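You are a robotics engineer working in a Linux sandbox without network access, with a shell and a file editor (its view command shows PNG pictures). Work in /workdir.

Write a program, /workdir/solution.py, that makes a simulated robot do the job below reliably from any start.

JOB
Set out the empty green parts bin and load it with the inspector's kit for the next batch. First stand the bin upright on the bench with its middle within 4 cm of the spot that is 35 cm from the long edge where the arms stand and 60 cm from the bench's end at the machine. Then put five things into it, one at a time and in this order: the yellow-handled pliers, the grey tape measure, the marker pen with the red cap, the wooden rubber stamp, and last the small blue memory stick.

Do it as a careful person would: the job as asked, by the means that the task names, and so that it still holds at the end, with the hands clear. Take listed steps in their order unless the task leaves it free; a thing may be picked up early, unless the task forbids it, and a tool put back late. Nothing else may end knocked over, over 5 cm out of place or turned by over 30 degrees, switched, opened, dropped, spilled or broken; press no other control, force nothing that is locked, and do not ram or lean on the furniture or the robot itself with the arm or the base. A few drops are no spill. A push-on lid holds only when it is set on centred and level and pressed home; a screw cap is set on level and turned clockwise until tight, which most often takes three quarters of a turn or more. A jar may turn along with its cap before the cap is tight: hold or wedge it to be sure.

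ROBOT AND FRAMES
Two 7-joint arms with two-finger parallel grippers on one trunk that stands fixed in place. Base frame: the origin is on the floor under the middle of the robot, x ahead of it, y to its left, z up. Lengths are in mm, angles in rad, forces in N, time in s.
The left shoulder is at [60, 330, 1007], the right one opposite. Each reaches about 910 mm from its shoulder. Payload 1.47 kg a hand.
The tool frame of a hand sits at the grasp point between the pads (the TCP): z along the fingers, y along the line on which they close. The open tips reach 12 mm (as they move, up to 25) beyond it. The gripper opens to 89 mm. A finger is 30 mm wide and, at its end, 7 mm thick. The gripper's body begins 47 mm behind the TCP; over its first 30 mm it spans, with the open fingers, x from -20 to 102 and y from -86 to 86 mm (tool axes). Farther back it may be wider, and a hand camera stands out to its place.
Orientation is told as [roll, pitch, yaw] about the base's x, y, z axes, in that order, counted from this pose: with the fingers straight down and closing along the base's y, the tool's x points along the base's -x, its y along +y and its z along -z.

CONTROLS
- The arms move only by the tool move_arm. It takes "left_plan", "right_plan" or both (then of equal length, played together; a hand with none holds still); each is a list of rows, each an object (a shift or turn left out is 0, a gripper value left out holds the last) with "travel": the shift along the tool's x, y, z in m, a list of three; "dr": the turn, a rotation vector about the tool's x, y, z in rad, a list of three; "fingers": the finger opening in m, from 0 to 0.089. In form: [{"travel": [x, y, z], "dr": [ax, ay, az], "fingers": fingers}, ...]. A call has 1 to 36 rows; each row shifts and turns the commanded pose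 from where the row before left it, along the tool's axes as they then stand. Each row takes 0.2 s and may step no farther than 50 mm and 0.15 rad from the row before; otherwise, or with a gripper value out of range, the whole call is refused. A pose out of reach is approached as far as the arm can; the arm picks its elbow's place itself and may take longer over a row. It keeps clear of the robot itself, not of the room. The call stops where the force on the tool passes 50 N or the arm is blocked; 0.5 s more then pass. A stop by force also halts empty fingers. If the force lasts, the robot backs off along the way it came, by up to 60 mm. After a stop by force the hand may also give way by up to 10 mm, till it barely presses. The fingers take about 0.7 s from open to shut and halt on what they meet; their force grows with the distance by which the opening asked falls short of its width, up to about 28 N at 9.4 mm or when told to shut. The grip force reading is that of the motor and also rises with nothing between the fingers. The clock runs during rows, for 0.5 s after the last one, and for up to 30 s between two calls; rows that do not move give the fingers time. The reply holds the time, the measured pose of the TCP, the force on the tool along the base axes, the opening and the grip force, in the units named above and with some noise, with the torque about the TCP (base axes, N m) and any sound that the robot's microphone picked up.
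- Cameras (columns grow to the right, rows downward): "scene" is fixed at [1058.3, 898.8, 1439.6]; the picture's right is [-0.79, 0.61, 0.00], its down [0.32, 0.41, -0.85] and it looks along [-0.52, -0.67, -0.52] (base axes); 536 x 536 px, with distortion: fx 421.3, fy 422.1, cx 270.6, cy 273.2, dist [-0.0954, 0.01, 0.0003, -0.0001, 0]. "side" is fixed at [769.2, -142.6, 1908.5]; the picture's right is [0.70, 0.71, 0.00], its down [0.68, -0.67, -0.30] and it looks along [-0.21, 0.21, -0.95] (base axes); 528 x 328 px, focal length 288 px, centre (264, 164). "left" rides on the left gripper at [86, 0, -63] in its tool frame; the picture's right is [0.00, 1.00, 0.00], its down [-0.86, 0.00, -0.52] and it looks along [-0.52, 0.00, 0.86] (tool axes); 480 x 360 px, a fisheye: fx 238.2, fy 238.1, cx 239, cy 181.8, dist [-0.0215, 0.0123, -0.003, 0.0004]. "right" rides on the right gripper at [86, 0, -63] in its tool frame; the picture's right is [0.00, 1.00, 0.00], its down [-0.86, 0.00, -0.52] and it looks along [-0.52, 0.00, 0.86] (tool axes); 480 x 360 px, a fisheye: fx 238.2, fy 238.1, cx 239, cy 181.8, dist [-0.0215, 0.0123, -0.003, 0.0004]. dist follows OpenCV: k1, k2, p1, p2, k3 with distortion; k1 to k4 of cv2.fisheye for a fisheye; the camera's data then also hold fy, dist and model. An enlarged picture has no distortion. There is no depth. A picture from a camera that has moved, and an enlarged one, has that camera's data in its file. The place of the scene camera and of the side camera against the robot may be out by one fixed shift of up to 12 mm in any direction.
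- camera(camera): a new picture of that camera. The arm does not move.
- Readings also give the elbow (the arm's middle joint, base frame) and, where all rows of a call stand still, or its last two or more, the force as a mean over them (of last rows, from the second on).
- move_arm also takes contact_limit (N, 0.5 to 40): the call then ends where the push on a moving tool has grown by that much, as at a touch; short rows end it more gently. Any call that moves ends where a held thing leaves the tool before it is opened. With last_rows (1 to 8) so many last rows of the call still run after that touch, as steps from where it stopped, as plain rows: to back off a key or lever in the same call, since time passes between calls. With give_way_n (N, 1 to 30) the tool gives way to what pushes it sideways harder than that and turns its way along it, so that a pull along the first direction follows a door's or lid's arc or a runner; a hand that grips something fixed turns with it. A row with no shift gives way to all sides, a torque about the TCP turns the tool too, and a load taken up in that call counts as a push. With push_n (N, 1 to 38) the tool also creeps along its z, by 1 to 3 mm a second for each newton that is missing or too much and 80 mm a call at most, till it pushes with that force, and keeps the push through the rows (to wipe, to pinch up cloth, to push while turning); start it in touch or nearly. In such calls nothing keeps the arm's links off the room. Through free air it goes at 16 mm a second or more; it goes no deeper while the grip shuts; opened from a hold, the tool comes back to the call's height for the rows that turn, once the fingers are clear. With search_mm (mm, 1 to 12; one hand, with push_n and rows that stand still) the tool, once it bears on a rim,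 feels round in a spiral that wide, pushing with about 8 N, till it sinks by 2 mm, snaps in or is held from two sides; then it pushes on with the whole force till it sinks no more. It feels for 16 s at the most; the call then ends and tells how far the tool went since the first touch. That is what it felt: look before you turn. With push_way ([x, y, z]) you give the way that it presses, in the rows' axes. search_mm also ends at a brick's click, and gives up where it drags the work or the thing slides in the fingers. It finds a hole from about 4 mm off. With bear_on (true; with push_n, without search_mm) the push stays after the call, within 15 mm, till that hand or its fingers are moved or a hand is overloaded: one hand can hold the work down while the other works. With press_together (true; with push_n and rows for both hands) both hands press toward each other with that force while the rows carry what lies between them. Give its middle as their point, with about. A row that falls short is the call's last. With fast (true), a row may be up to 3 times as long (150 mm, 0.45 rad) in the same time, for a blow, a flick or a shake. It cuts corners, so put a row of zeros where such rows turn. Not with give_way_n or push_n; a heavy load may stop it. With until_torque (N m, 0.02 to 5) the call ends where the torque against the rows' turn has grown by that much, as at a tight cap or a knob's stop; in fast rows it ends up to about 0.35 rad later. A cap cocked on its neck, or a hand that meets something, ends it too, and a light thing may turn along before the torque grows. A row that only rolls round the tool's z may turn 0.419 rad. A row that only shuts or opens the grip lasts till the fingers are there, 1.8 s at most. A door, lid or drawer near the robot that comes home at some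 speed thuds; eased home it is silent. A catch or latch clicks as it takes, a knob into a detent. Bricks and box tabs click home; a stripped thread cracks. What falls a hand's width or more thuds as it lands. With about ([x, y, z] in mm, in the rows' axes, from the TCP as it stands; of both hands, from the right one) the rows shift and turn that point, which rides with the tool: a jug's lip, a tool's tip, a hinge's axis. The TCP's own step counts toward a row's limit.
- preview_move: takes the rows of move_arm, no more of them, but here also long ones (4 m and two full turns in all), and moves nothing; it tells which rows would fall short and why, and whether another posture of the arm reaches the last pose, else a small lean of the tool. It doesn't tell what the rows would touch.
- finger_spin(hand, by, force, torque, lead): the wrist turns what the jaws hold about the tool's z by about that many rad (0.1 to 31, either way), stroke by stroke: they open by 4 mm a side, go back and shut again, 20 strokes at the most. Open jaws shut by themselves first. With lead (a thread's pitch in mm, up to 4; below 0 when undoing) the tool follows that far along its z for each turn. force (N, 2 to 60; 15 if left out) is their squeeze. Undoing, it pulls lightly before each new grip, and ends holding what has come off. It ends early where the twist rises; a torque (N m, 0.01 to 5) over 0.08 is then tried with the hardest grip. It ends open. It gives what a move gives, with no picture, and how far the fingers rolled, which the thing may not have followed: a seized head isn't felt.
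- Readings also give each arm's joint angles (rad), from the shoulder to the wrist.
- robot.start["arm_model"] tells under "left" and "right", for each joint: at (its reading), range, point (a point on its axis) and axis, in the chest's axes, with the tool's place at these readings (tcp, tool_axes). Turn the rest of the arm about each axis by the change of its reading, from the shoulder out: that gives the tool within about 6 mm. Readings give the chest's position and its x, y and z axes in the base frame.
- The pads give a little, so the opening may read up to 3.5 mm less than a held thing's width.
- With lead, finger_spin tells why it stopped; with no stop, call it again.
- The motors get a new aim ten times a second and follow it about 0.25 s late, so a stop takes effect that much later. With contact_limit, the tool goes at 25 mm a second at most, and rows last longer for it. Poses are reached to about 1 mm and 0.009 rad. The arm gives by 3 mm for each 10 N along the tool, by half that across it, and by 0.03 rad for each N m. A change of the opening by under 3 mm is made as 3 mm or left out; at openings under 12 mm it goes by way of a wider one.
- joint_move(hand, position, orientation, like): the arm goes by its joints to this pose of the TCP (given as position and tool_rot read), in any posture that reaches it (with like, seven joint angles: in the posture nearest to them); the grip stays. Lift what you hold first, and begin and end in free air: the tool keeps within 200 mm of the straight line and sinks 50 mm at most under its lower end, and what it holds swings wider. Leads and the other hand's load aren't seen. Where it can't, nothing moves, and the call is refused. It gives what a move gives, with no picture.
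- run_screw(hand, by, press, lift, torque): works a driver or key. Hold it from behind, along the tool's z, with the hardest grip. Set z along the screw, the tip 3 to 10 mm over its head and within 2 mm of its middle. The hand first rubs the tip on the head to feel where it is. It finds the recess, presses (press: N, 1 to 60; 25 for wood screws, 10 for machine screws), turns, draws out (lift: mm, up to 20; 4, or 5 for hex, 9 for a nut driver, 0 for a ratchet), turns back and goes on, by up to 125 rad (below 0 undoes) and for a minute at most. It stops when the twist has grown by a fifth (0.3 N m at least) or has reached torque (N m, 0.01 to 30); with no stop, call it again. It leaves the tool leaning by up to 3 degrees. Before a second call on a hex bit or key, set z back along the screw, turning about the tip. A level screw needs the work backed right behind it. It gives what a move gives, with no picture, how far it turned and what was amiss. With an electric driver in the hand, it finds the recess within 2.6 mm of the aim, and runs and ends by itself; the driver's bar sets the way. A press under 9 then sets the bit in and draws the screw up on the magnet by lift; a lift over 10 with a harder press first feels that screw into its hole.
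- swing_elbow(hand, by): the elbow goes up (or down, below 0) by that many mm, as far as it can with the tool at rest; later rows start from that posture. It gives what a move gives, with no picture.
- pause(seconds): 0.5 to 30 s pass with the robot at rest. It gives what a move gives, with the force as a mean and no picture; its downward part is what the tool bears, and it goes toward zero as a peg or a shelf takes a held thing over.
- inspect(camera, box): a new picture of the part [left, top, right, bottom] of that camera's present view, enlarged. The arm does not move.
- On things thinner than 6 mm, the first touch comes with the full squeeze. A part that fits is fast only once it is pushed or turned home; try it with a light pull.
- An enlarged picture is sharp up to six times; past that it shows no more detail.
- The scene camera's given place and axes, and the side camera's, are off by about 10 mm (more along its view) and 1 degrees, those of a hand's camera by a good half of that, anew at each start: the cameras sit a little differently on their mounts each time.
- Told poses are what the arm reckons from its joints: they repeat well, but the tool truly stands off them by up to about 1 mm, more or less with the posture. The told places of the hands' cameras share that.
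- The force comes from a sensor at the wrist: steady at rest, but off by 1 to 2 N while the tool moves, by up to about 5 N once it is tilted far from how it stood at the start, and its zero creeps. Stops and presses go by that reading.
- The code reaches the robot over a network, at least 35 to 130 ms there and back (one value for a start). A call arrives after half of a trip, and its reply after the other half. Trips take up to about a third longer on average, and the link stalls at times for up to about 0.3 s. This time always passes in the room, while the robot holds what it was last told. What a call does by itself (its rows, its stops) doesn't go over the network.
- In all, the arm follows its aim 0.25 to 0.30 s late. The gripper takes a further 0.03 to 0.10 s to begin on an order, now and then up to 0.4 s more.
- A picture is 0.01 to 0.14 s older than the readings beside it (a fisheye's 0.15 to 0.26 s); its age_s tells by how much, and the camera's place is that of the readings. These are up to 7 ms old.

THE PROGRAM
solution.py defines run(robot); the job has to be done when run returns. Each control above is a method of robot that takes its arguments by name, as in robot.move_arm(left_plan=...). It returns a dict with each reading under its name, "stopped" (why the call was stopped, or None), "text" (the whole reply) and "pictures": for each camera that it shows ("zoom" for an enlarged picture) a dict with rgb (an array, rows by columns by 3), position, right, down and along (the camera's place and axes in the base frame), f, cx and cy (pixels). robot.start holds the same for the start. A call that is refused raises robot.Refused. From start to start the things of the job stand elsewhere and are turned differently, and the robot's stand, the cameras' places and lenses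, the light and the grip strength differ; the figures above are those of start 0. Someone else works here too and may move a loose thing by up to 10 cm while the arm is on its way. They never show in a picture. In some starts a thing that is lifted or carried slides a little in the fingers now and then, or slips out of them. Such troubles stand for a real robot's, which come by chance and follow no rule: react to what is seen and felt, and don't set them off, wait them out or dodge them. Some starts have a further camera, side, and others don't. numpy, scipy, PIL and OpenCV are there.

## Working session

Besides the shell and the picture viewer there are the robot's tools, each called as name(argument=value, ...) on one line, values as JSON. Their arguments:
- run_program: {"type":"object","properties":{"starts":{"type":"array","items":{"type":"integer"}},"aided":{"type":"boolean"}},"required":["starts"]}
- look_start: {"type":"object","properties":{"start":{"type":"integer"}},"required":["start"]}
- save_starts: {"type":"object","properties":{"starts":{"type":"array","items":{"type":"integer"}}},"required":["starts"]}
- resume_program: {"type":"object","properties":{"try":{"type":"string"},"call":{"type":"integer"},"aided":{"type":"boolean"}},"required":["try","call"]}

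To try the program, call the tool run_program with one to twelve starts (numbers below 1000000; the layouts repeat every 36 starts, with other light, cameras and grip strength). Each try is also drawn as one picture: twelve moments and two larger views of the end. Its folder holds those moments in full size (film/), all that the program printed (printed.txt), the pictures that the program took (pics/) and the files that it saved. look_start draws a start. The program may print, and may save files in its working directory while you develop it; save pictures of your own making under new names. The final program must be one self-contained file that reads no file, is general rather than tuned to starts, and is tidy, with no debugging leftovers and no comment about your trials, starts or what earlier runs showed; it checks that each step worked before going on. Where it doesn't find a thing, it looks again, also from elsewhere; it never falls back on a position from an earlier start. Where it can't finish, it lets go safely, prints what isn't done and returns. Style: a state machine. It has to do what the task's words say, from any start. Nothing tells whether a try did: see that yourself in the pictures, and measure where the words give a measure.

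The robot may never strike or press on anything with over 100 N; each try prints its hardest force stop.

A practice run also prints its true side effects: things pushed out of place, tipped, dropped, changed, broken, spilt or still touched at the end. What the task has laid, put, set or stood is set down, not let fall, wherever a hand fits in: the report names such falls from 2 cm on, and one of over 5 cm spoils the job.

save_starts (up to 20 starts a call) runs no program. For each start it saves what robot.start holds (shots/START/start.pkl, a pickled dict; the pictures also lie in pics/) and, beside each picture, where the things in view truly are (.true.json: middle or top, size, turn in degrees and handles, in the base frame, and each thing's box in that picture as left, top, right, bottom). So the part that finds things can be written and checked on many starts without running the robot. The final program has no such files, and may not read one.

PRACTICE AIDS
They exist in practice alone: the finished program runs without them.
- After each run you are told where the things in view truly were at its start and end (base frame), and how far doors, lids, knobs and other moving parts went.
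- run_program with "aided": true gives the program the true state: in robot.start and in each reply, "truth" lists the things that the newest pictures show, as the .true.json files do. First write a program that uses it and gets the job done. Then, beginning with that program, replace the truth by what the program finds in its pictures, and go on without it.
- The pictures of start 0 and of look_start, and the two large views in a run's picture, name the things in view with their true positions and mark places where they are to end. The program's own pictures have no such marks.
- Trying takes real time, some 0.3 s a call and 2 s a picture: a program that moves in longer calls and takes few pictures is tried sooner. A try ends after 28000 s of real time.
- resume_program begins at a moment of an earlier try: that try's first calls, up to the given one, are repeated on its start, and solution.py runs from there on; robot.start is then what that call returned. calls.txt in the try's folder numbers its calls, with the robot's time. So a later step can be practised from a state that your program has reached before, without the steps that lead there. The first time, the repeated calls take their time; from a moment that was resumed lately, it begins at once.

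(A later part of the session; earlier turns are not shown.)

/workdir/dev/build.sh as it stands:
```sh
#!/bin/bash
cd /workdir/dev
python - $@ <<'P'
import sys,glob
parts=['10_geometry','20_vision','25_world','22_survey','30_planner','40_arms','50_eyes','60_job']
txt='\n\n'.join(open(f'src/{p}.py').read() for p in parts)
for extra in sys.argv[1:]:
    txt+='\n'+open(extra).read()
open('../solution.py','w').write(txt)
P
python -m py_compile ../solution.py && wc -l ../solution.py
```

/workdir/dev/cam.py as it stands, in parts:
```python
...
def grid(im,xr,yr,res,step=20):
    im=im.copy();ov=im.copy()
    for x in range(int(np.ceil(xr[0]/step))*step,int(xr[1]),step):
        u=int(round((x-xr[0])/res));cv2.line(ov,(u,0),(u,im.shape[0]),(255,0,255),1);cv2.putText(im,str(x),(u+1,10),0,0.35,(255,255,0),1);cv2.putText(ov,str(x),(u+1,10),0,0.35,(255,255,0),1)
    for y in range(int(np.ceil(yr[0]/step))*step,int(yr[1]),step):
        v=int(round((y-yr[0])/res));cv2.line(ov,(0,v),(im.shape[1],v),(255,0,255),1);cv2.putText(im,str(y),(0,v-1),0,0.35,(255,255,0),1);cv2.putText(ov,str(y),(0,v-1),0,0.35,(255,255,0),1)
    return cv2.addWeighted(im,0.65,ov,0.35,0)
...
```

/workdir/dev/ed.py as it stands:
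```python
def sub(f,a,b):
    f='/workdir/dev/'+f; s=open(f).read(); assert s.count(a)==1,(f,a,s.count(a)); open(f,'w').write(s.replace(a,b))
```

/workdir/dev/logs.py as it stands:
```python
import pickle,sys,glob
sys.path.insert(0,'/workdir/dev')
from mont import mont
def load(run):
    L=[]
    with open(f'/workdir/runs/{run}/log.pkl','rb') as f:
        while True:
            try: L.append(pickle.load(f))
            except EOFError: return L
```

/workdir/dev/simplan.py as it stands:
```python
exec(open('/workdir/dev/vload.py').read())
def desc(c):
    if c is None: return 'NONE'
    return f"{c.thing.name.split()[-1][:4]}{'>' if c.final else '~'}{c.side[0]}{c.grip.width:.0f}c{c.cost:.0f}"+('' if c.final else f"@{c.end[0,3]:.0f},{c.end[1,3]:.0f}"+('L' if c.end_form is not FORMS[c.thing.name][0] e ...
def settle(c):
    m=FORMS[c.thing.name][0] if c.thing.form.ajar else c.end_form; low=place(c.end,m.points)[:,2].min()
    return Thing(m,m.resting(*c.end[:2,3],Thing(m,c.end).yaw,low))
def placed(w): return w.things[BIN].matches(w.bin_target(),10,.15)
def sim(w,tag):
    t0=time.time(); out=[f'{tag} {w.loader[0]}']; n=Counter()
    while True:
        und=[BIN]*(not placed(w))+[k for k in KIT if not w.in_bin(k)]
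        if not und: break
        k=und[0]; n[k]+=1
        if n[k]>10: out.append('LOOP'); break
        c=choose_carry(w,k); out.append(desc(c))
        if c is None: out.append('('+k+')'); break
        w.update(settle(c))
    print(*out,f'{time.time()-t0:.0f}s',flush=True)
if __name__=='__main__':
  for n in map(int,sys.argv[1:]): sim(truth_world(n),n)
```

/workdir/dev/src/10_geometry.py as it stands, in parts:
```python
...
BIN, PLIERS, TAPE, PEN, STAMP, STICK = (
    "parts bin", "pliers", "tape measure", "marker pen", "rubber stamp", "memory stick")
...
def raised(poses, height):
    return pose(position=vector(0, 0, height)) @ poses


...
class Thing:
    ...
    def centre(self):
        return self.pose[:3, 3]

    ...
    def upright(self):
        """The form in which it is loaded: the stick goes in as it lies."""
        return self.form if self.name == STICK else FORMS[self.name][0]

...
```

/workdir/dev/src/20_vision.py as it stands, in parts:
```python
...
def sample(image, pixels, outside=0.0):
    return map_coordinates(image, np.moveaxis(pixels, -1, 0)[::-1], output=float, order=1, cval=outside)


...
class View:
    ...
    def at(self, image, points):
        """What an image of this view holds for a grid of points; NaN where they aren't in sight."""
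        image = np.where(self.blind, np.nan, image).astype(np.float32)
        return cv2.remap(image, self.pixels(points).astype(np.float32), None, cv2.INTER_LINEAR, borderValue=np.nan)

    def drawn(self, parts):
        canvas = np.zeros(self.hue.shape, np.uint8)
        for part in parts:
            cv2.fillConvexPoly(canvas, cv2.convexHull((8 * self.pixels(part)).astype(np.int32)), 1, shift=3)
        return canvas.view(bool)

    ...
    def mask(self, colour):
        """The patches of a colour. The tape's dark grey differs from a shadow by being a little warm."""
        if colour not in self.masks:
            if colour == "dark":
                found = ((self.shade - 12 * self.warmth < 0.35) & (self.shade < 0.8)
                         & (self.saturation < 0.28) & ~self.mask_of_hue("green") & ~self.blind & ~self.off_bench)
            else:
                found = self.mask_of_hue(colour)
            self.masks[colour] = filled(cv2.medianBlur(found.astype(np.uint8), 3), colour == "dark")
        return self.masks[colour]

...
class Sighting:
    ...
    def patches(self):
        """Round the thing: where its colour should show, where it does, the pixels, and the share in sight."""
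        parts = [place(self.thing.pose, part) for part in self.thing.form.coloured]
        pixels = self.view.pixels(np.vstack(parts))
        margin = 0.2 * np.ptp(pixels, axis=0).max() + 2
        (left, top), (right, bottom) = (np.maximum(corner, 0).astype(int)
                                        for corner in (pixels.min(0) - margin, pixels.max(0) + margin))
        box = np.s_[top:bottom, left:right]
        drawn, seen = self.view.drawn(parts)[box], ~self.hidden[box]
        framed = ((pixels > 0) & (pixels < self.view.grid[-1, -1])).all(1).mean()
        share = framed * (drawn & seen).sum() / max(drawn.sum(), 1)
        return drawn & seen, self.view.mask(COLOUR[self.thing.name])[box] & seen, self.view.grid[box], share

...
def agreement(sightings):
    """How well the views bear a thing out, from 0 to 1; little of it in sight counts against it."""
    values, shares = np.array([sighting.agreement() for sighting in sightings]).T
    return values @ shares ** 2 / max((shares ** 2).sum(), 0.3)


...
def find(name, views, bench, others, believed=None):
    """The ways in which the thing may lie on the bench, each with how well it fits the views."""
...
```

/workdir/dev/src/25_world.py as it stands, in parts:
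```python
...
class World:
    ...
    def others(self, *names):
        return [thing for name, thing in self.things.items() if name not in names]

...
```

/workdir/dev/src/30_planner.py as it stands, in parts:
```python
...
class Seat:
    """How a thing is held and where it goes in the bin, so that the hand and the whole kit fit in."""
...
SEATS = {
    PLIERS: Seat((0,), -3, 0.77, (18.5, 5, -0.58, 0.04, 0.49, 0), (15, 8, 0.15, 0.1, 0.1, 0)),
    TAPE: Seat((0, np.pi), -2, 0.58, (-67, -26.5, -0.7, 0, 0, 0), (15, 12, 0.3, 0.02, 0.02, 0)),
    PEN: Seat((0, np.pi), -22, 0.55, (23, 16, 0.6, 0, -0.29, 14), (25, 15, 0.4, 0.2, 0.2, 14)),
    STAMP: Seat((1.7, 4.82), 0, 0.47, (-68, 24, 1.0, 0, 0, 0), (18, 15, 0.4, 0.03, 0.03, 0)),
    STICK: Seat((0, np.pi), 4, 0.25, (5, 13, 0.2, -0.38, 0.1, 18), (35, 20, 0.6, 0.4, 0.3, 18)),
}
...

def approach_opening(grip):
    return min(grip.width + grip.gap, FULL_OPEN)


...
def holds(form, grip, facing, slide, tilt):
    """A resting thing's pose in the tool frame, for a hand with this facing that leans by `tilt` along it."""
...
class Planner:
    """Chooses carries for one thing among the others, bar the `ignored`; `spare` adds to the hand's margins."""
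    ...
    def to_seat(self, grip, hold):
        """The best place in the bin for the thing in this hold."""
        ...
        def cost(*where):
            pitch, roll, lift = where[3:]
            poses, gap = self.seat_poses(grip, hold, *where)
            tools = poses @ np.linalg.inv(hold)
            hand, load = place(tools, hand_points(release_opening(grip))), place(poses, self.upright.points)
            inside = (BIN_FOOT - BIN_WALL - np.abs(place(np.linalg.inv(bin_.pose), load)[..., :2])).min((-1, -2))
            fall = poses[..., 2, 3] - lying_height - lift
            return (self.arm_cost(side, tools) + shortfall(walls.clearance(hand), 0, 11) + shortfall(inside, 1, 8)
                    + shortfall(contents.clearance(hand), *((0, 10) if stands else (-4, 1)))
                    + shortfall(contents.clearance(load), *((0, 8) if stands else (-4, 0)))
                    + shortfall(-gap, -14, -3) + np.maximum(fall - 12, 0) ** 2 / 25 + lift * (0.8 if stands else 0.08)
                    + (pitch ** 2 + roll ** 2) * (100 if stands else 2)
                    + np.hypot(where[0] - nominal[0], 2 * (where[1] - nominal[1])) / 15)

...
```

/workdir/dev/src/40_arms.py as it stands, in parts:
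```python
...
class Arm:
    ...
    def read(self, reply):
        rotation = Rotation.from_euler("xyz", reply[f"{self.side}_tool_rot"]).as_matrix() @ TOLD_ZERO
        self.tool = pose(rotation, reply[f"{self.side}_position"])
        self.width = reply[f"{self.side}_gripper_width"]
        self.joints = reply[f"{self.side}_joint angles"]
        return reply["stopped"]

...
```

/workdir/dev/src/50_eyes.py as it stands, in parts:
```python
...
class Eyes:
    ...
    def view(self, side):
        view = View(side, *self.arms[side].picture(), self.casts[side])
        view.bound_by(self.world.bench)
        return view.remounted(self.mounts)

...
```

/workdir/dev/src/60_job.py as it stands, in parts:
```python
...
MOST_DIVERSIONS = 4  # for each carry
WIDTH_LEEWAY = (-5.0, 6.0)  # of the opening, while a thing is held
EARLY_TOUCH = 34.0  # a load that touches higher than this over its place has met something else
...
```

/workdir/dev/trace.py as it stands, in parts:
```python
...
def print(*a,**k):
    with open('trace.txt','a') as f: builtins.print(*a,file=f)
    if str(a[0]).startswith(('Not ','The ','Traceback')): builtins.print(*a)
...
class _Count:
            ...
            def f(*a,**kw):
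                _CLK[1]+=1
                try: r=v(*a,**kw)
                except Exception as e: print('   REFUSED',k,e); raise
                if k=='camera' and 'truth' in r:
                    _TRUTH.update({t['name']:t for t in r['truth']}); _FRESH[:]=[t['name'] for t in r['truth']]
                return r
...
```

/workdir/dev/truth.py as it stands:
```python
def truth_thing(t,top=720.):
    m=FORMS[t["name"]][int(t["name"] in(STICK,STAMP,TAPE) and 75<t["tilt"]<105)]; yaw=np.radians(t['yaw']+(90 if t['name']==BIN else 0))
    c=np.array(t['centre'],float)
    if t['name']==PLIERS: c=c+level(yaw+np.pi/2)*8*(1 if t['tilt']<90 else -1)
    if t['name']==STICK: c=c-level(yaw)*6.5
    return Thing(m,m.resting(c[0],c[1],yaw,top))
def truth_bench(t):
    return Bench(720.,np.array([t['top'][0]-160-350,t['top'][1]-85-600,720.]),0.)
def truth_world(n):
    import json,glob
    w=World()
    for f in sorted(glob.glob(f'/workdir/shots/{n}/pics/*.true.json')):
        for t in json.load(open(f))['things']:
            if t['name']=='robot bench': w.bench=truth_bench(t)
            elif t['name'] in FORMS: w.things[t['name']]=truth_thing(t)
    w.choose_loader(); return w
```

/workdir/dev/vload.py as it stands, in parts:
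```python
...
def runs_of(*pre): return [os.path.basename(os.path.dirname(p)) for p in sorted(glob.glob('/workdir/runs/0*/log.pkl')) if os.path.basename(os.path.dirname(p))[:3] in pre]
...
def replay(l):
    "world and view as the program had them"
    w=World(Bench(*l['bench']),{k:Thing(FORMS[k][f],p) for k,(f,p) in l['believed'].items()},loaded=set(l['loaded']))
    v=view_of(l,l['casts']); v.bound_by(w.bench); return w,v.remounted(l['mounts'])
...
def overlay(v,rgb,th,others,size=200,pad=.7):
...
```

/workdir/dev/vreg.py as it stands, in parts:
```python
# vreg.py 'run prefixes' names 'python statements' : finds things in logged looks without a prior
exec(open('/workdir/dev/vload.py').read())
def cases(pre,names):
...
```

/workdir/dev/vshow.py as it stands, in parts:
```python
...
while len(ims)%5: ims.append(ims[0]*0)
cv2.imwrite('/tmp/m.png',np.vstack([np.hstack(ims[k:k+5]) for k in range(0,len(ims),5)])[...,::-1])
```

```bash
cd /workdir/dev; export OMP_NUM_THREADS=1; python - <<'E'
from ed import sub
V='src/20_vision.py'
sub(V,'''        pixels = self.view.pixels(np.vstack(parts))
        margin = 0.2 * np.ptp(pixels, axis=0).max() + 2
''','''        flat = [self.view.pixels(part) for part in parts]
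        share = 1 - np.mean([sample(self.hidden, pixels, outside=1.0).mean() for pixels in flat])
        pixels = np.vstack(flat)
        margin = 0.2 * np.ptp(pixels, axis=0).max() + 2
''')
sub(V,'''        framed = ((pixels > 0) & (pixels < self.view.grid[-1, -1])).all(1).mean()
        share = framed * (drawn & seen).sum() / max(drawn.sum(), 1)
''','')
sub(V,'max((shares ** 2).sum(), 0.3)','max((shares ** 2).sum(), 0.4)')
E
time python vreg.py '013 014' all; python - <<'E'
exec(open('vload.py').read())
ims=[]
l=load('014_start44')[19]; w,v=replay(l); R=sorted(find(TAPE,[v],w.bench,w.others(TAPE)),key=lambda r:-r[0]); print(R[0][0],R[0][1].centre)
ims+=[l['pic']['rgb'],overlay(v,l['pic']['rgb'],R[0][1],w.others(TAPE),360,1.5)]
l=load('013_start44')[20]; w,v=replay(l); R=sorted(find(STICK,[v],w.bench,w.others(STICK)),key=lambda r:-r[0]); print(R[0][0],R[0][1].centre)
ims+=[overlay(v,l['pic']['rgb'],R[0][1],w.others(STICK),360,1.)]
cv2.imwrite('/tmp/m.png',np.hstack(ims)[...,::-1])
E
```

```text
== 
parts bin     out n17 score [0.89 0.89 0.92] err [2.86 3.45 3.6 ] rival 0.05 bad []
pliers        out n25 score [0.79 0.82 0.85] err [1.27 2.71 9.18] rival 0.66 bad [('13_38', 9, 0.81, 9, 3)]
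pliers        in  n9 score [0.87 0.87 0.87] err [0.8 4.4 6.1] rival 0.68 bad []
tape measure  out n40 score [0.65 0.81 0.91] err [1.59 3.89 7.17] rival 0.57 bad [('14_73', 12, 0.65, 2, 0), ('14_73', 14, 0.83, 6, 0), ('14_75', 14, 0.72, 7, 0)]
tape measure  in  n7 score [0.74 0.75 0.77] err [0.87 1.77 2.03] rival 0.74 bad []
marker pen    out n27 score [0.78 0.8  0.85] err [1.31 2.94 3.74] rival 0.73 bad []
marker pen    in  n12 score [0.77 0.8  0.84] err [0.96 2.94 4.25] rival 0.72 bad []
rubber stamp  out n36 score [0.83 0.85 0.9 ] err [1.13 2.77 5.13] rival 0.73 bad []
rubber stamp  in  n13 score [0.69 0.7  0.76] err [1.6  3.34 3.54] rival 0.15 bad []
memory stick  out n63 score [0.63 0.76 0.88] err [-5.58 -4.3  -0.73] rival 0.00 bad [('13_44', 20, 0.63, -5, 1)]
memory stick  in  n5 score [0.81 0.82 0.88] err [-6.48 -5.2  -4.36] rival 0.00 bad []
0.746987206588347 [759.23  -9.41 755.78]
0.6274902350757924 [ 764.81 -126.79  727.63]
real	0m49.731s
user	1m27.341s
sys	0m10.547s
```

View /tmp/m.png

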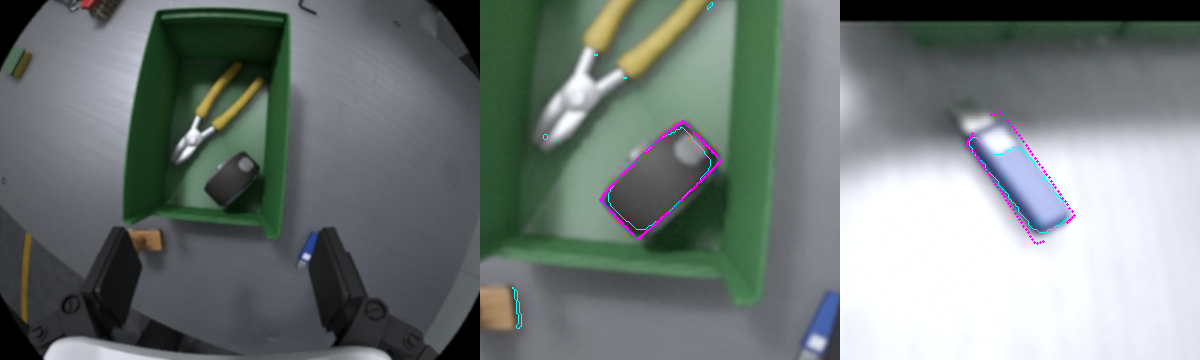

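```bash
cd /workdir/dev; export OMP_NUM_THREADS=1; python - <<'E'
from ed import sub
V='src/20_vision.py'
sub(V,'3), colour == "dark")','3), colour in ("dark", "blue"))')
sub('src/60_job.py','WIDTH_LEEWAY = (-5.0, 6.0)','WIDTH_LEEWAY = (-5.0, 10.0)')
E
python vreg.py '013 014' stick; cat > /tmp/x.py <<'E'
exec(open('/workdir/dev/vload.py').read())
WS=[]
for run in runs_of('013','014'):
    for l in load(run)[::-1]:
        if l['tag']=='approach' and l['name']==STICK and len(l['loaded'])==4:
            w,v=replay(l); w.loader='right'
            for n in w.loaded:
                t=l['truth'][n]; w.things[n]=w.things[n].at(raised(w.things[n].pose,t['centre'][2]-720+w.bench.top-w.things[n].centre[2]))
            WS.append(w); break
src=open('/workdir/dev/src/30_planner.py').read().replace('(0.8 if stands else 0.08)','0.08+0.3*(poses[...,2,3]-lying_height)')
exec(src)
for tilt,slide in product(map(float,sys.argv[1].split()),(-9,0,9)):
    out=[]
    for w in WS:
        SEATS[STICK]=Seat((0,),slide,tilt,(5,13,.2,0,0,18),(70,40,1.2,.5,.5,18)); p=Planner(w,STICK); g=p.upright.grips[0]
        c=p.to_seat(g,holds(p.upright,g,0,slide,tilt)); loc=np.linalg.inv(w.things[BIN].pose)@c.end; e=Rotation.from_matrix(loc[:3,:3]).as_euler('ZYX')
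        out.append(f"{c.cost:.0f} z{c.end[2,3]-w.bench.top:.0f} ({loc[0,3]:.0f},{loc[1,3]:.0f},{e[0]:.1f},{e[1]:.1f},{e[2]:.1f})")
    print(tilt,slide,*out,sep=' | ',flush=True)
E
python /tmp/x.py '.25 .45' > /tmp/e1 & python /tmp/x.py '.6 .8' > /tmp/e2; wait; cat /tmp/e1 /tmp/e2
```

```text
== 
memory stick  out n63 score [0.67 0.83 0.9 ] err [-5.61 -4.3  -0.81] rival 0.00 bad []
memory stick  in  n5 score [0.79 0.82 0.85] err [-6.41 -5.03 -4.15] rival 0.00 bad []Traceback (most recent call last):
  File "/tmp/x.py", line 1, in <module>
    exec(open('/workdir/dev/vload.py').read())
    ~~~~^^^^^^^^^^^^^^^^^^^^^^^^^^^^^^^^^^^^^^
  File "<string>", line 3, in <module>
ModuleNotFoundError: No module named 'logs'
Traceback (most recent call last):
  File "/tmp/x.py", line 1, in <module>
    exec(open('/workdir/dev/vload.py').read())
    ~~~~^^^^^^^^^^^^^^^^^^^^^^^^^^^^^^^^^^^^^^
  File "<string>", line 3, in <module>
ModuleNotFoundError: No module named 'logs'
```

```bash
cd /workdir/dev; export OMP_NUM_THREADS=1; cp /tmp/x.py e7.py; python e7.py '.25 .45' > /tmp/e1 & python e7.py '.6 .8' > /tmp/e2; wait; cat /tmp/e1 /tmp/e2
```

```text
0.25 | -9 | 15 z46 (8,13,2.6,0.1,-0.4) | 14 z44 (-0,14,2.4,0.0,-0.4) | 13 z33 (-7,23,-2.6,0.2,-0.0) | 16 z45 (-10,8,2.5,0.1,-0.4) | 15 z46 (1,12,2.6,0.1,-0.4) | 15 z43 (-2,16,2.5,0.1,-0.5) | 14 z43 (4,8,-2.5,0.1,0.2)
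0.25 | 0 | 14 z41 (-2,9,2.4,0.1,-0.4) | 14 z42 (0,12,2.3,0.1,-0.4) | 14 z43 (1,12,2.4,0.2,-0.4) | 17 z47 (-0,5,2.5,0.2,-0.4) | 16 z48 (4,12,2.6,0.3,-0.5) | 17 z42 (-8,5,-2.7,0.3,0.1) | 14 z42 (-1,13,2.5,0.1,-0.4)
0.25 | 9 | 14 z42 (1,12,2.5,0.1,-0.4) | 16 z43 (3,3,2.5,0.3,-0.3) | 14 z39 (-12,13,2.5,0.2,-0.3) | 15 z41 (-6,13,-3.0,0.4,-0.1) | 15 z42 (-14,8,2.4,0.2,-0.3) | 15 z39 (-12,16,-3.1,0.3,-0.2) | 13 z38 (-4,15,-2.4,0.3,0.1)
0.45 | -9 | 13 z40 (3,10,-2.6,0.1,0.1) | 15 z42 (0,16,-2.6,0.1,0.0) | 12 z30 (-2,26,-2.5,0.1,0.0) | 15 z44 (3,16,-2.6,0.2,0.1) | 14 z41 (5,13,-2.6,0.1,0.1) | 14 z42 (9,12,-2.5,0.2,0.2) | 12 z28 (-6,22,-2.6,0.1,-0.0)
0.45 | 0 | 14 z39 (-14,15,-2.5,0.1,0.0) | 13 z29 (-11,24,-2.5,0.1,-0.0) | 13 z29 (-17,32,-2.4,0.1,-0.1) | 16 z41 (-9,9,-2.8,0.2,0.0) | 15 z45 (0,12,2.5,-0.0,-0.4) | 14 z39 (0,17,-2.6,0.2,0.1) | 13 z37 (-7,13,-2.5,0.1,0.1)
0.45 | 9 | 15 z41 (1,9,-2.8,0.2,-0.1) | 15 z44 (-8,15,2.5,0.0,-0.3) | 14 z42 (4,15,-2.2,0.1,0.3) | 16 z40 (-2,14,-3.1,0.4,-0.2) | 16 z40 (-9,10,-2.6,0.2,0.1) | 14 z39 (0,13,-3.0,0.4,-0.1) | 14 z40 (3,14,-2.9,0.3,-0.1)
0.6 | -9 | 13 z39 (5,15,-2.6,-0.0,0.1) | 13 z41 (9,13,-2.6,-0.0,0.1) | 12 z36 (1,17,-2.5,-0.1,0.1) | 14 z40 (2,9,-2.7,-0.0,0.1) | 13 z41 (9,14,-2.6,-0.0,0.1) | 14 z40 (6,16,-2.6,0.0,0.1) | 12 z37 (3,16,-2.4,-0.1,0.1)
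0.6 | 0 | 13 z38 (7,13,-2.6,0.0,0.1) | 15 z44 (4,13,-2.6,0.0,0.1) | 13 z39 (10,8,-2.5,0.0,0.2) | 16 z45 (-3,8,2.5,-0.0,-0.4) | 15 z38 (-4,8,-2.6,-0.1,0.1) | 15 z39 (5,17,-2.5,0.1,0.2) | 13 z38 (4,16,-2.4,-0.1,0.1)
0.6 | 9 | 14 z38 (3,10,-2.4,0.0,0.2) | 14 z37 (-2,18,-2.5,0.1,0.1) | 12 z38 (5,17,-2.2,-0.1,0.3) | 17 z44 (-8,2,-2.6,0.0,0.2) | 14 z42 (3,13,-2.4,0.1,0.2) | 14 z37 (-17,9,-2.6,0.0,0.1) | 12 z38 (1,13,-2.3,-0.1,0.3)
0.8 | -9 | 14 z43 (3,10,-2.6,-0.2,0.2) | 15 z44 (16,8,2.8,-0.3,-0.3) | 11 z32 (2,24,-2.3,-0.4,0.3) | 15 z44 (11,13,-2.6,-0.1,0.1) | 14 z34 (5,26,-2.5,-0.1,0.1) | 15 z40 (7,12,-2.9,-0.0,-0.0) | 11 z32 (3,21,-2.4,-0.3,0.2)
0.8 | 0 | 14 z42 (4,13,-2.6,-0.1,0.2) | 15 z43 (2,11,-2.7,-0.1,0.1) | 12 z35 (-1,16,-2.4,-0.3,0.2) | 15 z43 (1,10,-2.6,-0.1,0.1) | 16 z43 (18,-0,2.6,-0.1,-0.3) | 16 z45 (5,7,-2.6,-0.1,0.2) | 13 z40 (5,14,-2.3,-0.4,0.4)
0.8 | 9 | 15 z43 (18,7,2.7,-0.1,-0.3) | 15 z44 (8,8,2.7,-0.1,-0.3) | 13 z39 (-2,15,-2.4,-0.2,0.1) | 16 z43 (2,7,-2.7,-0.0,0.1) | 15 z43 (14,8,2.7,-0.1,-0.3) | 16 z47 (1,11,2.6,-0.2,-0.4) | 15 z41 (14,-4,2.5,-0.2,-0.3)
```

```bash
cd /workdir/dev; export OMP_NUM_THREADS=1; python - <<'E'
from ed import sub
P='src/30_planner.py'
sub(P,'STICK: Seat((0, np.pi), 4, 0.25, (5, 13, 0.2, -0.38, 0.1, 18), (35, 20, 0.6, 0.4, 0.3, 18)),','STICK: Seat((0, np.pi), -5, 0.55, (2, 15, 0.55, 0, 0.1, 22), (30, 18, 0.4, 0.3, 0.3, 18)),')
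sub(P,'lift * (0.8 if stands else 0.08)','lift * (0.8 if stands else 0.15)')
E
(python simplan.py $(seq 0 17) > /tmp/e1 &  python simplan.py $(seq 18 35) > /tmp/e2; wait; cat /tmp/e1 /tmp/e2)
```

```text
0 r stic~r18c2@731,-203 bin>l3c0 plie>r50c3 meas~r32c3@627,-167 meas>r32c1 pen>r17c2 stam>r32c1 stic>r18c4 5s
1 r bin~l3c1@813,60 bin>r3c1 plie>r50c3 meas~r71c6@851,-322 meas>r32c1 pen>r17c3 stam>r32c2 stic~r58c10@753,-230 stic>r18c6 6s
2 r plie~l50c3@593,27 stic~l18c2@676,-130 bin>l3c4 plie>r50c3 meas>r32c1 pen>r17c3 stam>r32c1 stic>r18c6 6s
3 r bin>l3c1 plie~l50c4@612,-180 plie>r50c3 meas>r32c1 pen>r17c3 stam>r32c2 stic>r18c6 3s
4 r bin>r3c0 plie>r50c3 meas>r32c1 pen>r17c2 stam>r32c1 stic>r18c4 1s
5 r bin>l3c1 plie>r50c3 meas>r32c1 pen>r17c2 stam>r32c1 stic>r18c4 1s
6 r plie~l50c4@597,-104 bin>l3c0 plie>r50c3 meas>r32c1 pen>r17c2 stam>r32c1 stic>r18c4 3s
7 r stic~r58c5@695,-232 bin>l3c0 plie>r50c3 meas>r32c1 pen>r17c2 stam>r32c1 stic>r18c4 3s
8 r stic~r18c2@726,-141 bin>l3c4 plie>r50c3 meas~r71c4@820,-238 meas>r32c1 pen>r17c3 stam>r32c1 stic>r18c6 5s
9 r bin~l3c0@770,265 bin>l3c0 plie>r50c3 meas>r32c1 pen>r17c2 stam>r32c1 stic>r18c4 3s
10 r stic~r18c2@728,-190 bin>l3c0 plie>r50c3 meas>r32c1 pen>r17c2 stam>r32c1 stic>r18c4 4s
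11 r bin>l3c0 plie>r50c3 meas>r32c1 pen>r17c2 stam>r32c1 stic>r18c4 1s
12 r bin>l3c1 plie>r50c4 meas>r32c3 pen>r17c2 stam>r32c1 stic>r18c5 1s
13 r bin~l3c1@786,207 bin>l3c1 plie>r50c4 meas>r32c1 pen>r17c2 stam>r32c1 stic>r18c4 3s
14 r stic~r18c2@764,-168 bin>l3c0 plie~l50c3@572,-22 plie>r50c3 meas~r32c9@627,-58 meas>r32c1 pen>r17c3 stam>r32c2 stic>r18c6 5s
15 r plie~l50c4@598,-108 bin>l3c0 plie>r50c3 meas~r71c5@817,-391 meas>r32c1 pen>r17c2 stam>r32c1 stic>r18c4 4s
16 r bin~l3c0@764,241 bin>l3c0 plie>r50c3 meas>r32c1 pen>r17c2 stam>r32c1 stic~r58c8@679,-191 stic>r18c4 6s
17 r plie~l50c3@577,-38 bin>l3c0 plie>r50c3 meas~r71c4@800,-211 meas>r32c1 pen>r17c2 stam>r32c1 stic>r18c5 5s
18 r stic~r18c7@714,-331 bin~l3c1@806,250 bin>l3c1 plie>r50c3 meas>r32c1 pen>r17c2 stam>r32c1 stic>r18c4 4s
19 l bin~l3c1@812,201 bin>l3c1 plie>l50c3 meas~r32c2@704,-71 meas>l32c1 pen~r17c3@626,-275 pen>l17c3 stam>l32c1 stic~r18c6@740,-157 stic>l18c6 7s
20 r stic~r18c2@719,-144 bin~l3c0@772,263 bin>l3c0 plie>r50c3 meas~r71c4@820,-278 meas>r32c1 pen>r17c3 stam>r32c1 stic>r18c6 6s
21 r bin~l3c0@799,184 bin>l3c0 plie>r50c3 meas~r71c4@820,-294 meas>r32c1 pen>r17c2 stam>r32c1 stic~r18c4@754,-199 stic>r18c4 7s
22 r bin>l3c0 plie>r50c3 meas>r32c1 pen>r17c3 stam~l32c1@618,116 stam>r32c1 stic>r18c7 3s
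23 r meas~r32c1@811,-259 bin~l3c1@797,66 bin>r3c0 plie>r50c3 meas>r32c1 pen>r17c2 stam>r32c1 stic>r18c4 4s
24 r stic~r18c2@763,-136 bin>l3c4 plie>r50c3 meas~r32c3@644,-203 meas>r32c1 pen>r17c3 stam>r32c1 stic>r18c6 5s
25 r plie~r50c3@633,-85 stic~r18c3@773,-165 bin>l3c0 plie>r50c3 meas~r71c4@820,-268 meas>r32c1 pen>r17c3 stam>r32c1 stic>r18c6 4s
26 r plie~l50c3@598,-112 bin~l3c0@797,216 bin>l3c0 plie>r50c3 meas~r71c4@820,-238 meas>r32c1 pen>r17c2 stam>r32c1 stic>r18c4 5s
27 r stic~r18c2@661,-94 bin>l3c0 plie>r50c3 meas>r32c1 pen>r17c3 stam>r32c1 stic>r18c6 4s
28 r stic~r18c2@692,-161 bin~l3c0@783,295 bin>l3c0 plie~l50c3@580,12 plie>r50c3 meas>r32c5 pen>r17c3 stam>r32c1 stic>r18c6 5s
29 r plie~r50c3@622,-149 bin~l3c2@788,190 bin>l3c0 plie>r50c3 meas>r32c1 pen>r17c2 stam>r32c1 stic~r18c7@764,-202 stic>r18c4 6s
30 r bin~l3c0@765,140 bin>l3c0 plie>r50c7 meas>r32c1 pen>r17c2 stam>r32c1 stic>r18c4 4s
31 r bin>l3c1 plie>r50c3 meas>r32c1 pen>r17c2 stam>r32c1 stic>r18c4 1s
32 r bin~l3c0@805,300 bin>l3c0 plie~l50c3@577,-105 plie>r50c3 meas~r71c5@820,-258 meas>r32c1 pen>r17c2 stam>r32c1 stic>r18c4 5s
33 r bin~l3c1@788,87 bin>r3c0 plie>r50c3 meas>r32c1 pen>r17c2 stam>r32c1 stic>r18c4 3s
34 r bin~l3c7@735,227 bin>l3c0 plie>r50c3 meas~r32c8@789,-154 meas>r32c1 pen>r17c3 stam>r32c1 stic>r18c6 3s
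35 r stic~l18c2@632,-42 bin>l3c0 plie>r50c3 meas>r32c1 pen>r17c3 stam>r32c1 stic>r18c6 4s
```

```bash
cd /workdir/dev; ./build.sh truth.py trace.py; cat > brief.sh <<'E'
# brief.sh run-prefix : the unusual lines of each trace
for d in /workdir/runs/$1*; do echo "== $(basename $d)"; grep -E "BAD|DOUBT|NOT |stop |slipped|REFUSED|SOUND|->CHECK|DIVERT|divert|GIVE|Not fin|hidden|approach->PLAN|Traceback|finish| 0\.[0-6][0-9] \(rival|let go at \[.* [1-9][0-9]\.[0-9]*\]|posture.*[0-9]{3}.*#|cost [1-9][0-9]\.| f[1-9] " $d/trace.txt | grep -v "survey->CHECK.*doubted set()" | cut -c1-${2:-170}; done
E
chmod +x brief.sh
```

```text
1920 ../solution.py
```

run_program(starts=[91,86,106,100,90,95,97,88,79,94,104,84], aided=true)

```text
start 91: the program ran to its end; ended at 577 s after 289 calls; force stops 0; side effects: none; picture: runs/015_start91/film.png
truly, at the start (base frame, mm): parts bin middle [827.0, 209.0, 782.0], turned 13.0 degrees; robot bench top [1050.0, 135.0, 720.0], turned 180.0 degrees; pliers middle [592.0, -43.0, 728.0], turned 91.0 degrees; tape measure middle [843.0, -216.0, 753.0], turned -43.0 degrees; marker pen middle [635.0, -305.0, 729.0], turned -122.0 degrees; rubber stamp middle [587.0, 124.0, 759.0], turned -172.0 degrees; memory stick middle [739.0, -159.0, 724.0], turned -171.0 degrees
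truly, at the end (base frame, mm): parts bin middle [865.0, 62.0, 782.0], turned -114.0 degrees; robot bench top [1050.0, 135.0, 720.0], turned 180.0 degrees; pliers middle [892.0, 66.0, 732.0], turned 122.0 degrees; tape measure middle [794.0, 64.0, 757.0], turned -65.0 degrees; marker pen middle [899.0, 21.0, 745.0], turned -168.0 degrees; rubber stamp middle [811.0, 110.0, 763.0], turned -65.0 degrees; memory stick middle [865.0, 91.0, 742.0], turned -171.0 degrees
The pliers slipped out of the fingers.
The bin stands on its spot, with the kit in it.

start 86: the program ran to its end; ended at 481 s after 247 calls; force stops 0; side effects: none; picture: runs/015_start86/film.png
truly, at the start (base frame, mm): parts bin middle [796.0, 373.0, 782.0], turned 1.0 degrees; robot bench top [1000.0, 135.0, 720.0], turned 180.0 degrees; pliers middle [577.0, -29.0, 728.0], turned 36.0 degrees; tape measure middle [908.0, -160.0, 753.0], turned 50.0 degrees; marker pen middle [653.0, -199.0, 729.0], turned 144.0 degrees; rubber stamp middle [633.0, 149.0, 759.0], turned -177.0 degrees; memory stick middle [776.0, -103.0, 724.0], turned -27.0 degrees
truly, at the end (base frame, mm): parts bin middle [816.0, 40.0, 782.0], turned -70.0 degrees; robot bench top [1000.0, 135.0, 720.0], turned 180.0 degrees; pliers middle [833.0, 63.0, 732.0], turned 168.0 degrees; tape measure middle [762.0, -8.0, 757.0], turned -21.0 degrees; marker pen middle [828.0, 63.0, 748.0], turned -126.0 degrees; rubber stamp middle [743.0, 42.0, 763.0], turned 160.0 degrees; memory stick middle [804.0, 64.0, 745.0], turned 59.0 degrees
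The bin stands on its spot, with the kit in it.

start 106: the program ran to its end; ended at 460 s after 237 calls; force stops 0; side effects: none; picture: runs/015_start106/film.png
truly, at the start (base frame, mm): parts bin middle [887.0, 176.0, 782.0], turned 155.0 degrees; robot bench top [1000.0, 135.0, 720.0], turned 180.0 degrees; pliers middle [566.0, -99.0, 728.0], turned -98.0 degrees; tape measure middle [791.0, -148.0, 753.0], turned -90.0 degrees; marker pen middle [611.0, -318.0, 729.0], turned -132.0 degrees; rubber stamp middle [579.0, 51.0, 759.0], turned -175.0 degrees; memory stick middle [671.0, -122.0, 724.0], turned 83.0 degrees
truly, at the end (base frame, mm): parts bin middle [816.0, 33.0, 782.0], turned -70.0 degrees; robot bench top [1000.0, 135.0, 720.0], turned 180.0 degrees; pliers middle [834.0, 55.0, 732.0], turned 166.0 degrees; tape measure middle [762.0, -15.0, 757.0], turned 158.0 degrees; marker pen middle [829.0, 54.0, 748.0], turned -127.0 degrees; rubber stamp middle [744.0, 33.0, 763.0], turned 159.0 degrees; memory stick middle [807.0, 58.0, 745.0], turned 54.0 degrees
The bin stands on its spot, with the kit in it.

start 100: the program ran to its end; ended at 484 s after 265 calls; force stops 0; side effects: tape measure was dropped, not set down; tape measure was let fall 7 cm into its place; picture: runs/015_start100/film.png
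truly, at the start (base frame, mm): parts bin middle [827.0, 302.0, 782.0], turned 174.0 degrees; robot bench top [1000.0, 135.0, 720.0], turned 180.0 degrees; pliers middle [607.0, 76.0, 728.0], turned 19.0 degrees; tape measure middle [828.0, -160.0, 753.0], turned 139.0 degrees; marker pen middle [660.0, -266.0, 729.0], turned -4.0 degrees; rubber stamp middle [582.0, 183.0, 759.0], turned 19.0 degrees; memory stick middle [746.0, -107.0, 724.0], turned 155.0 degrees
truly, at the end (base frame, mm): parts bin middle [816.0, 36.0, 782.0], turned -70.0 degrees; robot bench top [1000.0, 135.0, 720.0], turned 180.0 degrees; pliers middle [835.0, 59.0, 732.0], turned 168.0 degrees; tape measure middle [854.0, -113.0, 736.0], turned 144.0 degrees; marker pen middle [660.0, -266.0, 729.0], turned -4.0 degrees; rubber stamp middle [582.0, 183.0, 759.0], turned 19.0 degrees; memory stick middle [690.0, -143.0, 724.0], turned -180.0 degrees
The tape measure slipped out of the fingers.
Not finished, since the tape measure can't be found. Not done: loading the tape measure, loading the marker pen, loading the rubber stamp, loading the memory stick.

start 90: the program ran to its end; ended at 482 s after 246 calls; force stops 0; side effects: none; picture: runs/015_start90/film.png
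truly, at the start (base frame, mm): parts bin middle [807.0, 270.0, 782.0], turned 172.0 degrees; robot bench top [1000.0, 35.0, 720.0], turned -180.0 degrees; pliers middle [574.0, -99.0, 728.0], turned -147.0 degrees; tape measure middle [789.0, -222.0, 753.0], turned -140.0 degrees; marker pen middle [637.0, -246.0, 729.0], turned 179.0 degrees; rubber stamp middle [568.0, 13.0, 759.0], turned 74.0 degrees; memory stick middle [700.0, -200.0, 724.0], turned -180.0 degrees
truly, at the end (base frame, mm): parts bin middle [833.0, -54.0, 782.0], turned -76.0 degrees; robot bench top [1000.0, 35.0, 720.0], turned -180.0 degrees; pliers middle [853.0, -34.0, 732.0], turned 161.0 degrees; tape measure middle [773.0, -97.0, 757.0], turned 151.0 degrees; marker pen middle [832.0, -30.0, 745.0], turned -130.0 degrees; rubber stamp middle [757.0, -48.0, 763.0], turned 150.0 degrees; memory stick middle [849.0, -60.0, 743.0], turned -121.0 degrees
The bin stands on its spot, with the kit in it.

start 95: the program ran to its end; ended at 486 s after 251 calls; force stops 0; side effects: none; picture: runs/015_start95/film.png
truly, at the start (base frame, mm): parts bin middle [842.0, 102.0, 782.0], turned 11.0 degrees; robot bench top [1000.0, 35.0, 720.0], turned 180.0 degrees; pliers middle [613.0, -163.0, 728.0], turned -97.0 degrees; tape measure middle [805.0, -225.0, 753.0], turned -8.0 degrees; marker pen middle [660.0, -385.0, 729.0], turned -89.0 degrees; rubber stamp middle [545.0, -84.0, 759.0], turned 86.0 degrees; memory stick middle [700.0, -200.0, 724.0], turned 180.0 degrees
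truly, at the end (base frame, mm): parts bin middle [833.0, -49.0, 782.0], turned -76.0 degrees; robot bench top [1000.0, 35.0, 720.0], turned 180.0 degrees; pliers middle [851.0, -31.0, 732.0], turned 161.0 degrees; tape measure middle [775.0, -92.0, 757.0], turned -27.0 degrees; marker pen middle [862.0, -40.0, 746.0], turned 51.0 degrees; rubber stamp middle [761.0, -41.0, 763.0], turned 153.0 degrees; memory stick middle [822.0, -38.0, 746.0], turned -124.0 degrees
The bin stands on its spot, with the kit in it.

start 97: the program ran to its end; ended at 470 s after 242 calls; force stops 0; side effects: none; picture: runs/015_start97/film.png
truly, at the start (base frame, mm): parts bin middle [805.0, 224.0, 782.0], turned -90.0 degrees; robot bench top [1000.0, 135.0, 720.0], turned -180.0 degrees; pliers middle [609.0, -2.0, 728.0], turned 180.0 degrees; tape measure middle [865.0, -234.0, 753.0], turned 102.0 degrees; marker pen middle [624.0, -264.0, 729.0], turned -53.0 degrees; rubber stamp middle [563.0, 93.0, 759.0], turned -61.0 degrees; memory stick middle [823.0, -127.0, 724.0], turned -177.0 degrees
truly, at the end (base frame, mm): parts bin middle [815.0, 34.0, 782.0], turned -70.0 degrees; robot bench top [1000.0, 135.0, 720.0], turned -180.0 degrees; pliers middle [835.0, 57.0, 732.0], turned 166.0 degrees; tape measure middle [760.0, -13.0, 757.0], turned -22.0 degrees; marker pen middle [839.0, 50.0, 747.0], turned 53.0 degrees; rubber stamp middle [746.0, 35.0, 763.0], turned -22.0 degrees; memory stick middle [803.0, 38.0, 739.0], turned -119.0 degrees
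The bin stands on its spot, with the kit in it.

start 88: the program ran to its end; ended at 451 s after 221 calls; force stops 0; side effects: none; picture: runs/015_start88/film.png
truly, at the start (base frame, mm): parts bin middle [763.0, 241.0, 782.0], turned -170.0 degrees; robot bench top [1000.0, 85.0, 720.0], turned 180.0 degrees; pliers middle [560.0, -64.0, 728.0], turned -166.0 degrees; tape measure middle [789.0, -257.0, 753.0], turned -150.0 degrees; marker pen middle [679.0, -388.0, 729.0], turned 83.0 degrees; rubber stamp middle [532.0, 53.0, 759.0], turned 56.0 degrees; memory stick middle [700.0, -150.0, 724.0], turned 180.0 degrees
truly, at the end (base frame, mm): parts bin middle [816.0, -8.0, 782.0], turned -73.0 degrees; robot bench top [1000.0, 85.0, 720.0], turned 180.0 degrees; pliers middle [836.0, 12.0, 732.0], turned 164.0 degrees; tape measure middle [759.0, -53.0, 757.0], turned 155.0 degrees; marker pen middle [828.0, 11.0, 747.0], turned -127.0 degrees; rubber stamp middle [745.0, -6.0, 763.0], turned 156.0 degrees; memory stick middle [801.0, 3.0, 745.0], turned -126.0 degrees
The bin stands on its spot, with the kit in it.

start 79: the program ran to its end; ended at 435 s after 214 calls; force stops 0; side effects: none; picture: runs/015_start79/film.png
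truly, at the start (base frame, mm): parts bin middle [770.0, 169.0, 782.0], turned -69.0 degrees; robot bench top [1000.0, 85.0, 720.0], turned 180.0 degrees; pliers middle [562.0, -131.0, 728.0], turned -65.0 degrees; tape measure middle [808.0, -285.0, 753.0], turned 118.0 degrees; marker pen middle [640.0, -338.0, 729.0], turned 145.0 degrees; rubber stamp middle [544.0, 61.0, 759.0], turned 107.0 degrees; memory stick middle [785.0, -187.0, 724.0], turned 37.0 degrees
truly, at the end (base frame, mm): parts bin middle [816.0, -9.0, 782.0], turned -73.0 degrees; robot bench top [1000.0, 85.0, 720.0], turned 180.0 degrees; pliers middle [835.0, 14.0, 732.0], turned 163.0 degrees; tape measure middle [760.0, -54.0, 757.0], turned 155.0 degrees; marker pen middle [830.0, 8.0, 747.0], turned -125.0 degrees; rubber stamp middle [747.0, -8.0, 763.0], turned 156.0 degrees; memory stick middle [806.0, 12.0, 745.0], turned 67.0 degrees
The bin stands on its spot, with the kit in it.

start 94: the program ran to its end; ended at 511 s after 254 calls; force stops 0; side effects: none; picture: runs/015_start94/film.png
truly, at the start (base frame, mm): parts bin middle [750.0, 335.0, 782.0], turned -90.0 degrees; robot bench top [1000.0, 135.0, 720.0], turned -180.0 degrees; pliers middle [538.0, -38.0, 728.0], turned 111.0 degrees; tape measure middle [820.0, -237.0, 753.0], turned -22.0 degrees; marker pen middle [643.0, -348.0, 729.0], turned 51.0 degrees; rubber stamp middle [626.0, 112.0, 759.0], turned -150.0 degrees; memory stick middle [758.0, -132.0, 724.0], turned -159.0 degrees
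truly, at the end (base frame, mm): parts bin middle [818.0, 41.0, 782.0], turned -69.0 degrees; robot bench top [1000.0, 135.0, 720.0], turned -180.0 degrees; pliers middle [837.0, 60.0, 732.0], turned 166.0 degrees; tape measure middle [766.0, -7.0, 757.0], turned -21.0 degrees; marker pen middle [839.0, 54.0, 746.0], turned 55.0 degrees; rubber stamp middle [747.0, 40.0, 763.0], turned -20.0 degrees; memory stick middle [809.0, 46.0, 742.0], turned -122.0 degrees
The bin stands on its spot, with the kit in it.

start 104: the program ran to its end; ended at 494 s after 247 calls; force stops 0; side effects: none; picture: runs/015_start104/film.png
truly, at the start (base frame, mm): parts bin middle [806.0, 303.0, 782.0], turned 174.0 degrees; robot bench top [1000.0, 85.0, 720.0], turned 180.0 degrees; pliers middle [570.0, -78.0, 728.0], turned 48.0 degrees; tape measure middle [873.0, -237.0, 753.0], turned -94.0 degrees; marker pen middle [627.0, -333.0, 729.0], turned -146.0 degrees; rubber stamp middle [531.0, 68.0, 759.0], turned -85.0 degrees; memory stick middle [684.0, -197.0, 724.0], turned -14.0 degrees
truly, at the end (base frame, mm): parts bin middle [817.0, -14.0, 782.0], turned -73.0 degrees; robot bench top [1000.0, 85.0, 720.0], turned 180.0 degrees; pliers middle [837.0, 5.0, 732.0], turned 163.0 degrees; tape measure middle [760.0, -60.0, 757.0], turned 155.0 degrees; marker pen middle [831.0, 2.0, 748.0], turned -127.0 degrees; rubber stamp middle [744.0, -11.0, 763.0], turned -23.0 degrees; memory stick middle [808.0, 7.0, 745.0], turned 64.0 degrees
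The bin stands on its spot, with the kit in it.

start 84: the program ran to its end; ended at 419 s after 203 calls; force stops 0; side effects: none; picture: runs/015_start84/film.png
truly, at the start (base frame, mm): parts bin middle [750.0, 235.0, 782.0], turned -90.0 degrees; robot bench top [1000.0, 35.0, 720.0], turned 180.0 degrees; pliers middle [632.0, -131.0, 728.0], turned 93.0 degrees; tape measure middle [809.0, -237.0, 753.0], turned 78.0 degrees; marker pen middle [630.0, -305.0, 729.0], turned 122.0 degrees; rubber stamp middle [561.0, 23.0, 759.0], turned 133.0 degrees; memory stick middle [743.0, -210.0, 724.0], turned -173.0 degrees
truly, at the end (base frame, mm): parts bin middle [831.0, -52.0, 782.0], turned -76.0 degrees; robot bench top [1000.0, 35.0, 720.0], turned 180.0 degrees; pliers middle [852.0, -34.0, 732.0], turned 161.0 degrees; tape measure middle [773.0, -95.0, 757.0], turned 153.0 degrees; marker pen middle [847.0, -37.0, 748.0], turned -129.0 degrees; rubber stamp middle [760.0, -45.0, 763.0], turned 153.0 degrees; memory stick middle [818.0, -38.0, 745.0], turned -118.0 degrees
The bin stands on its spot, with the kit in it.
```

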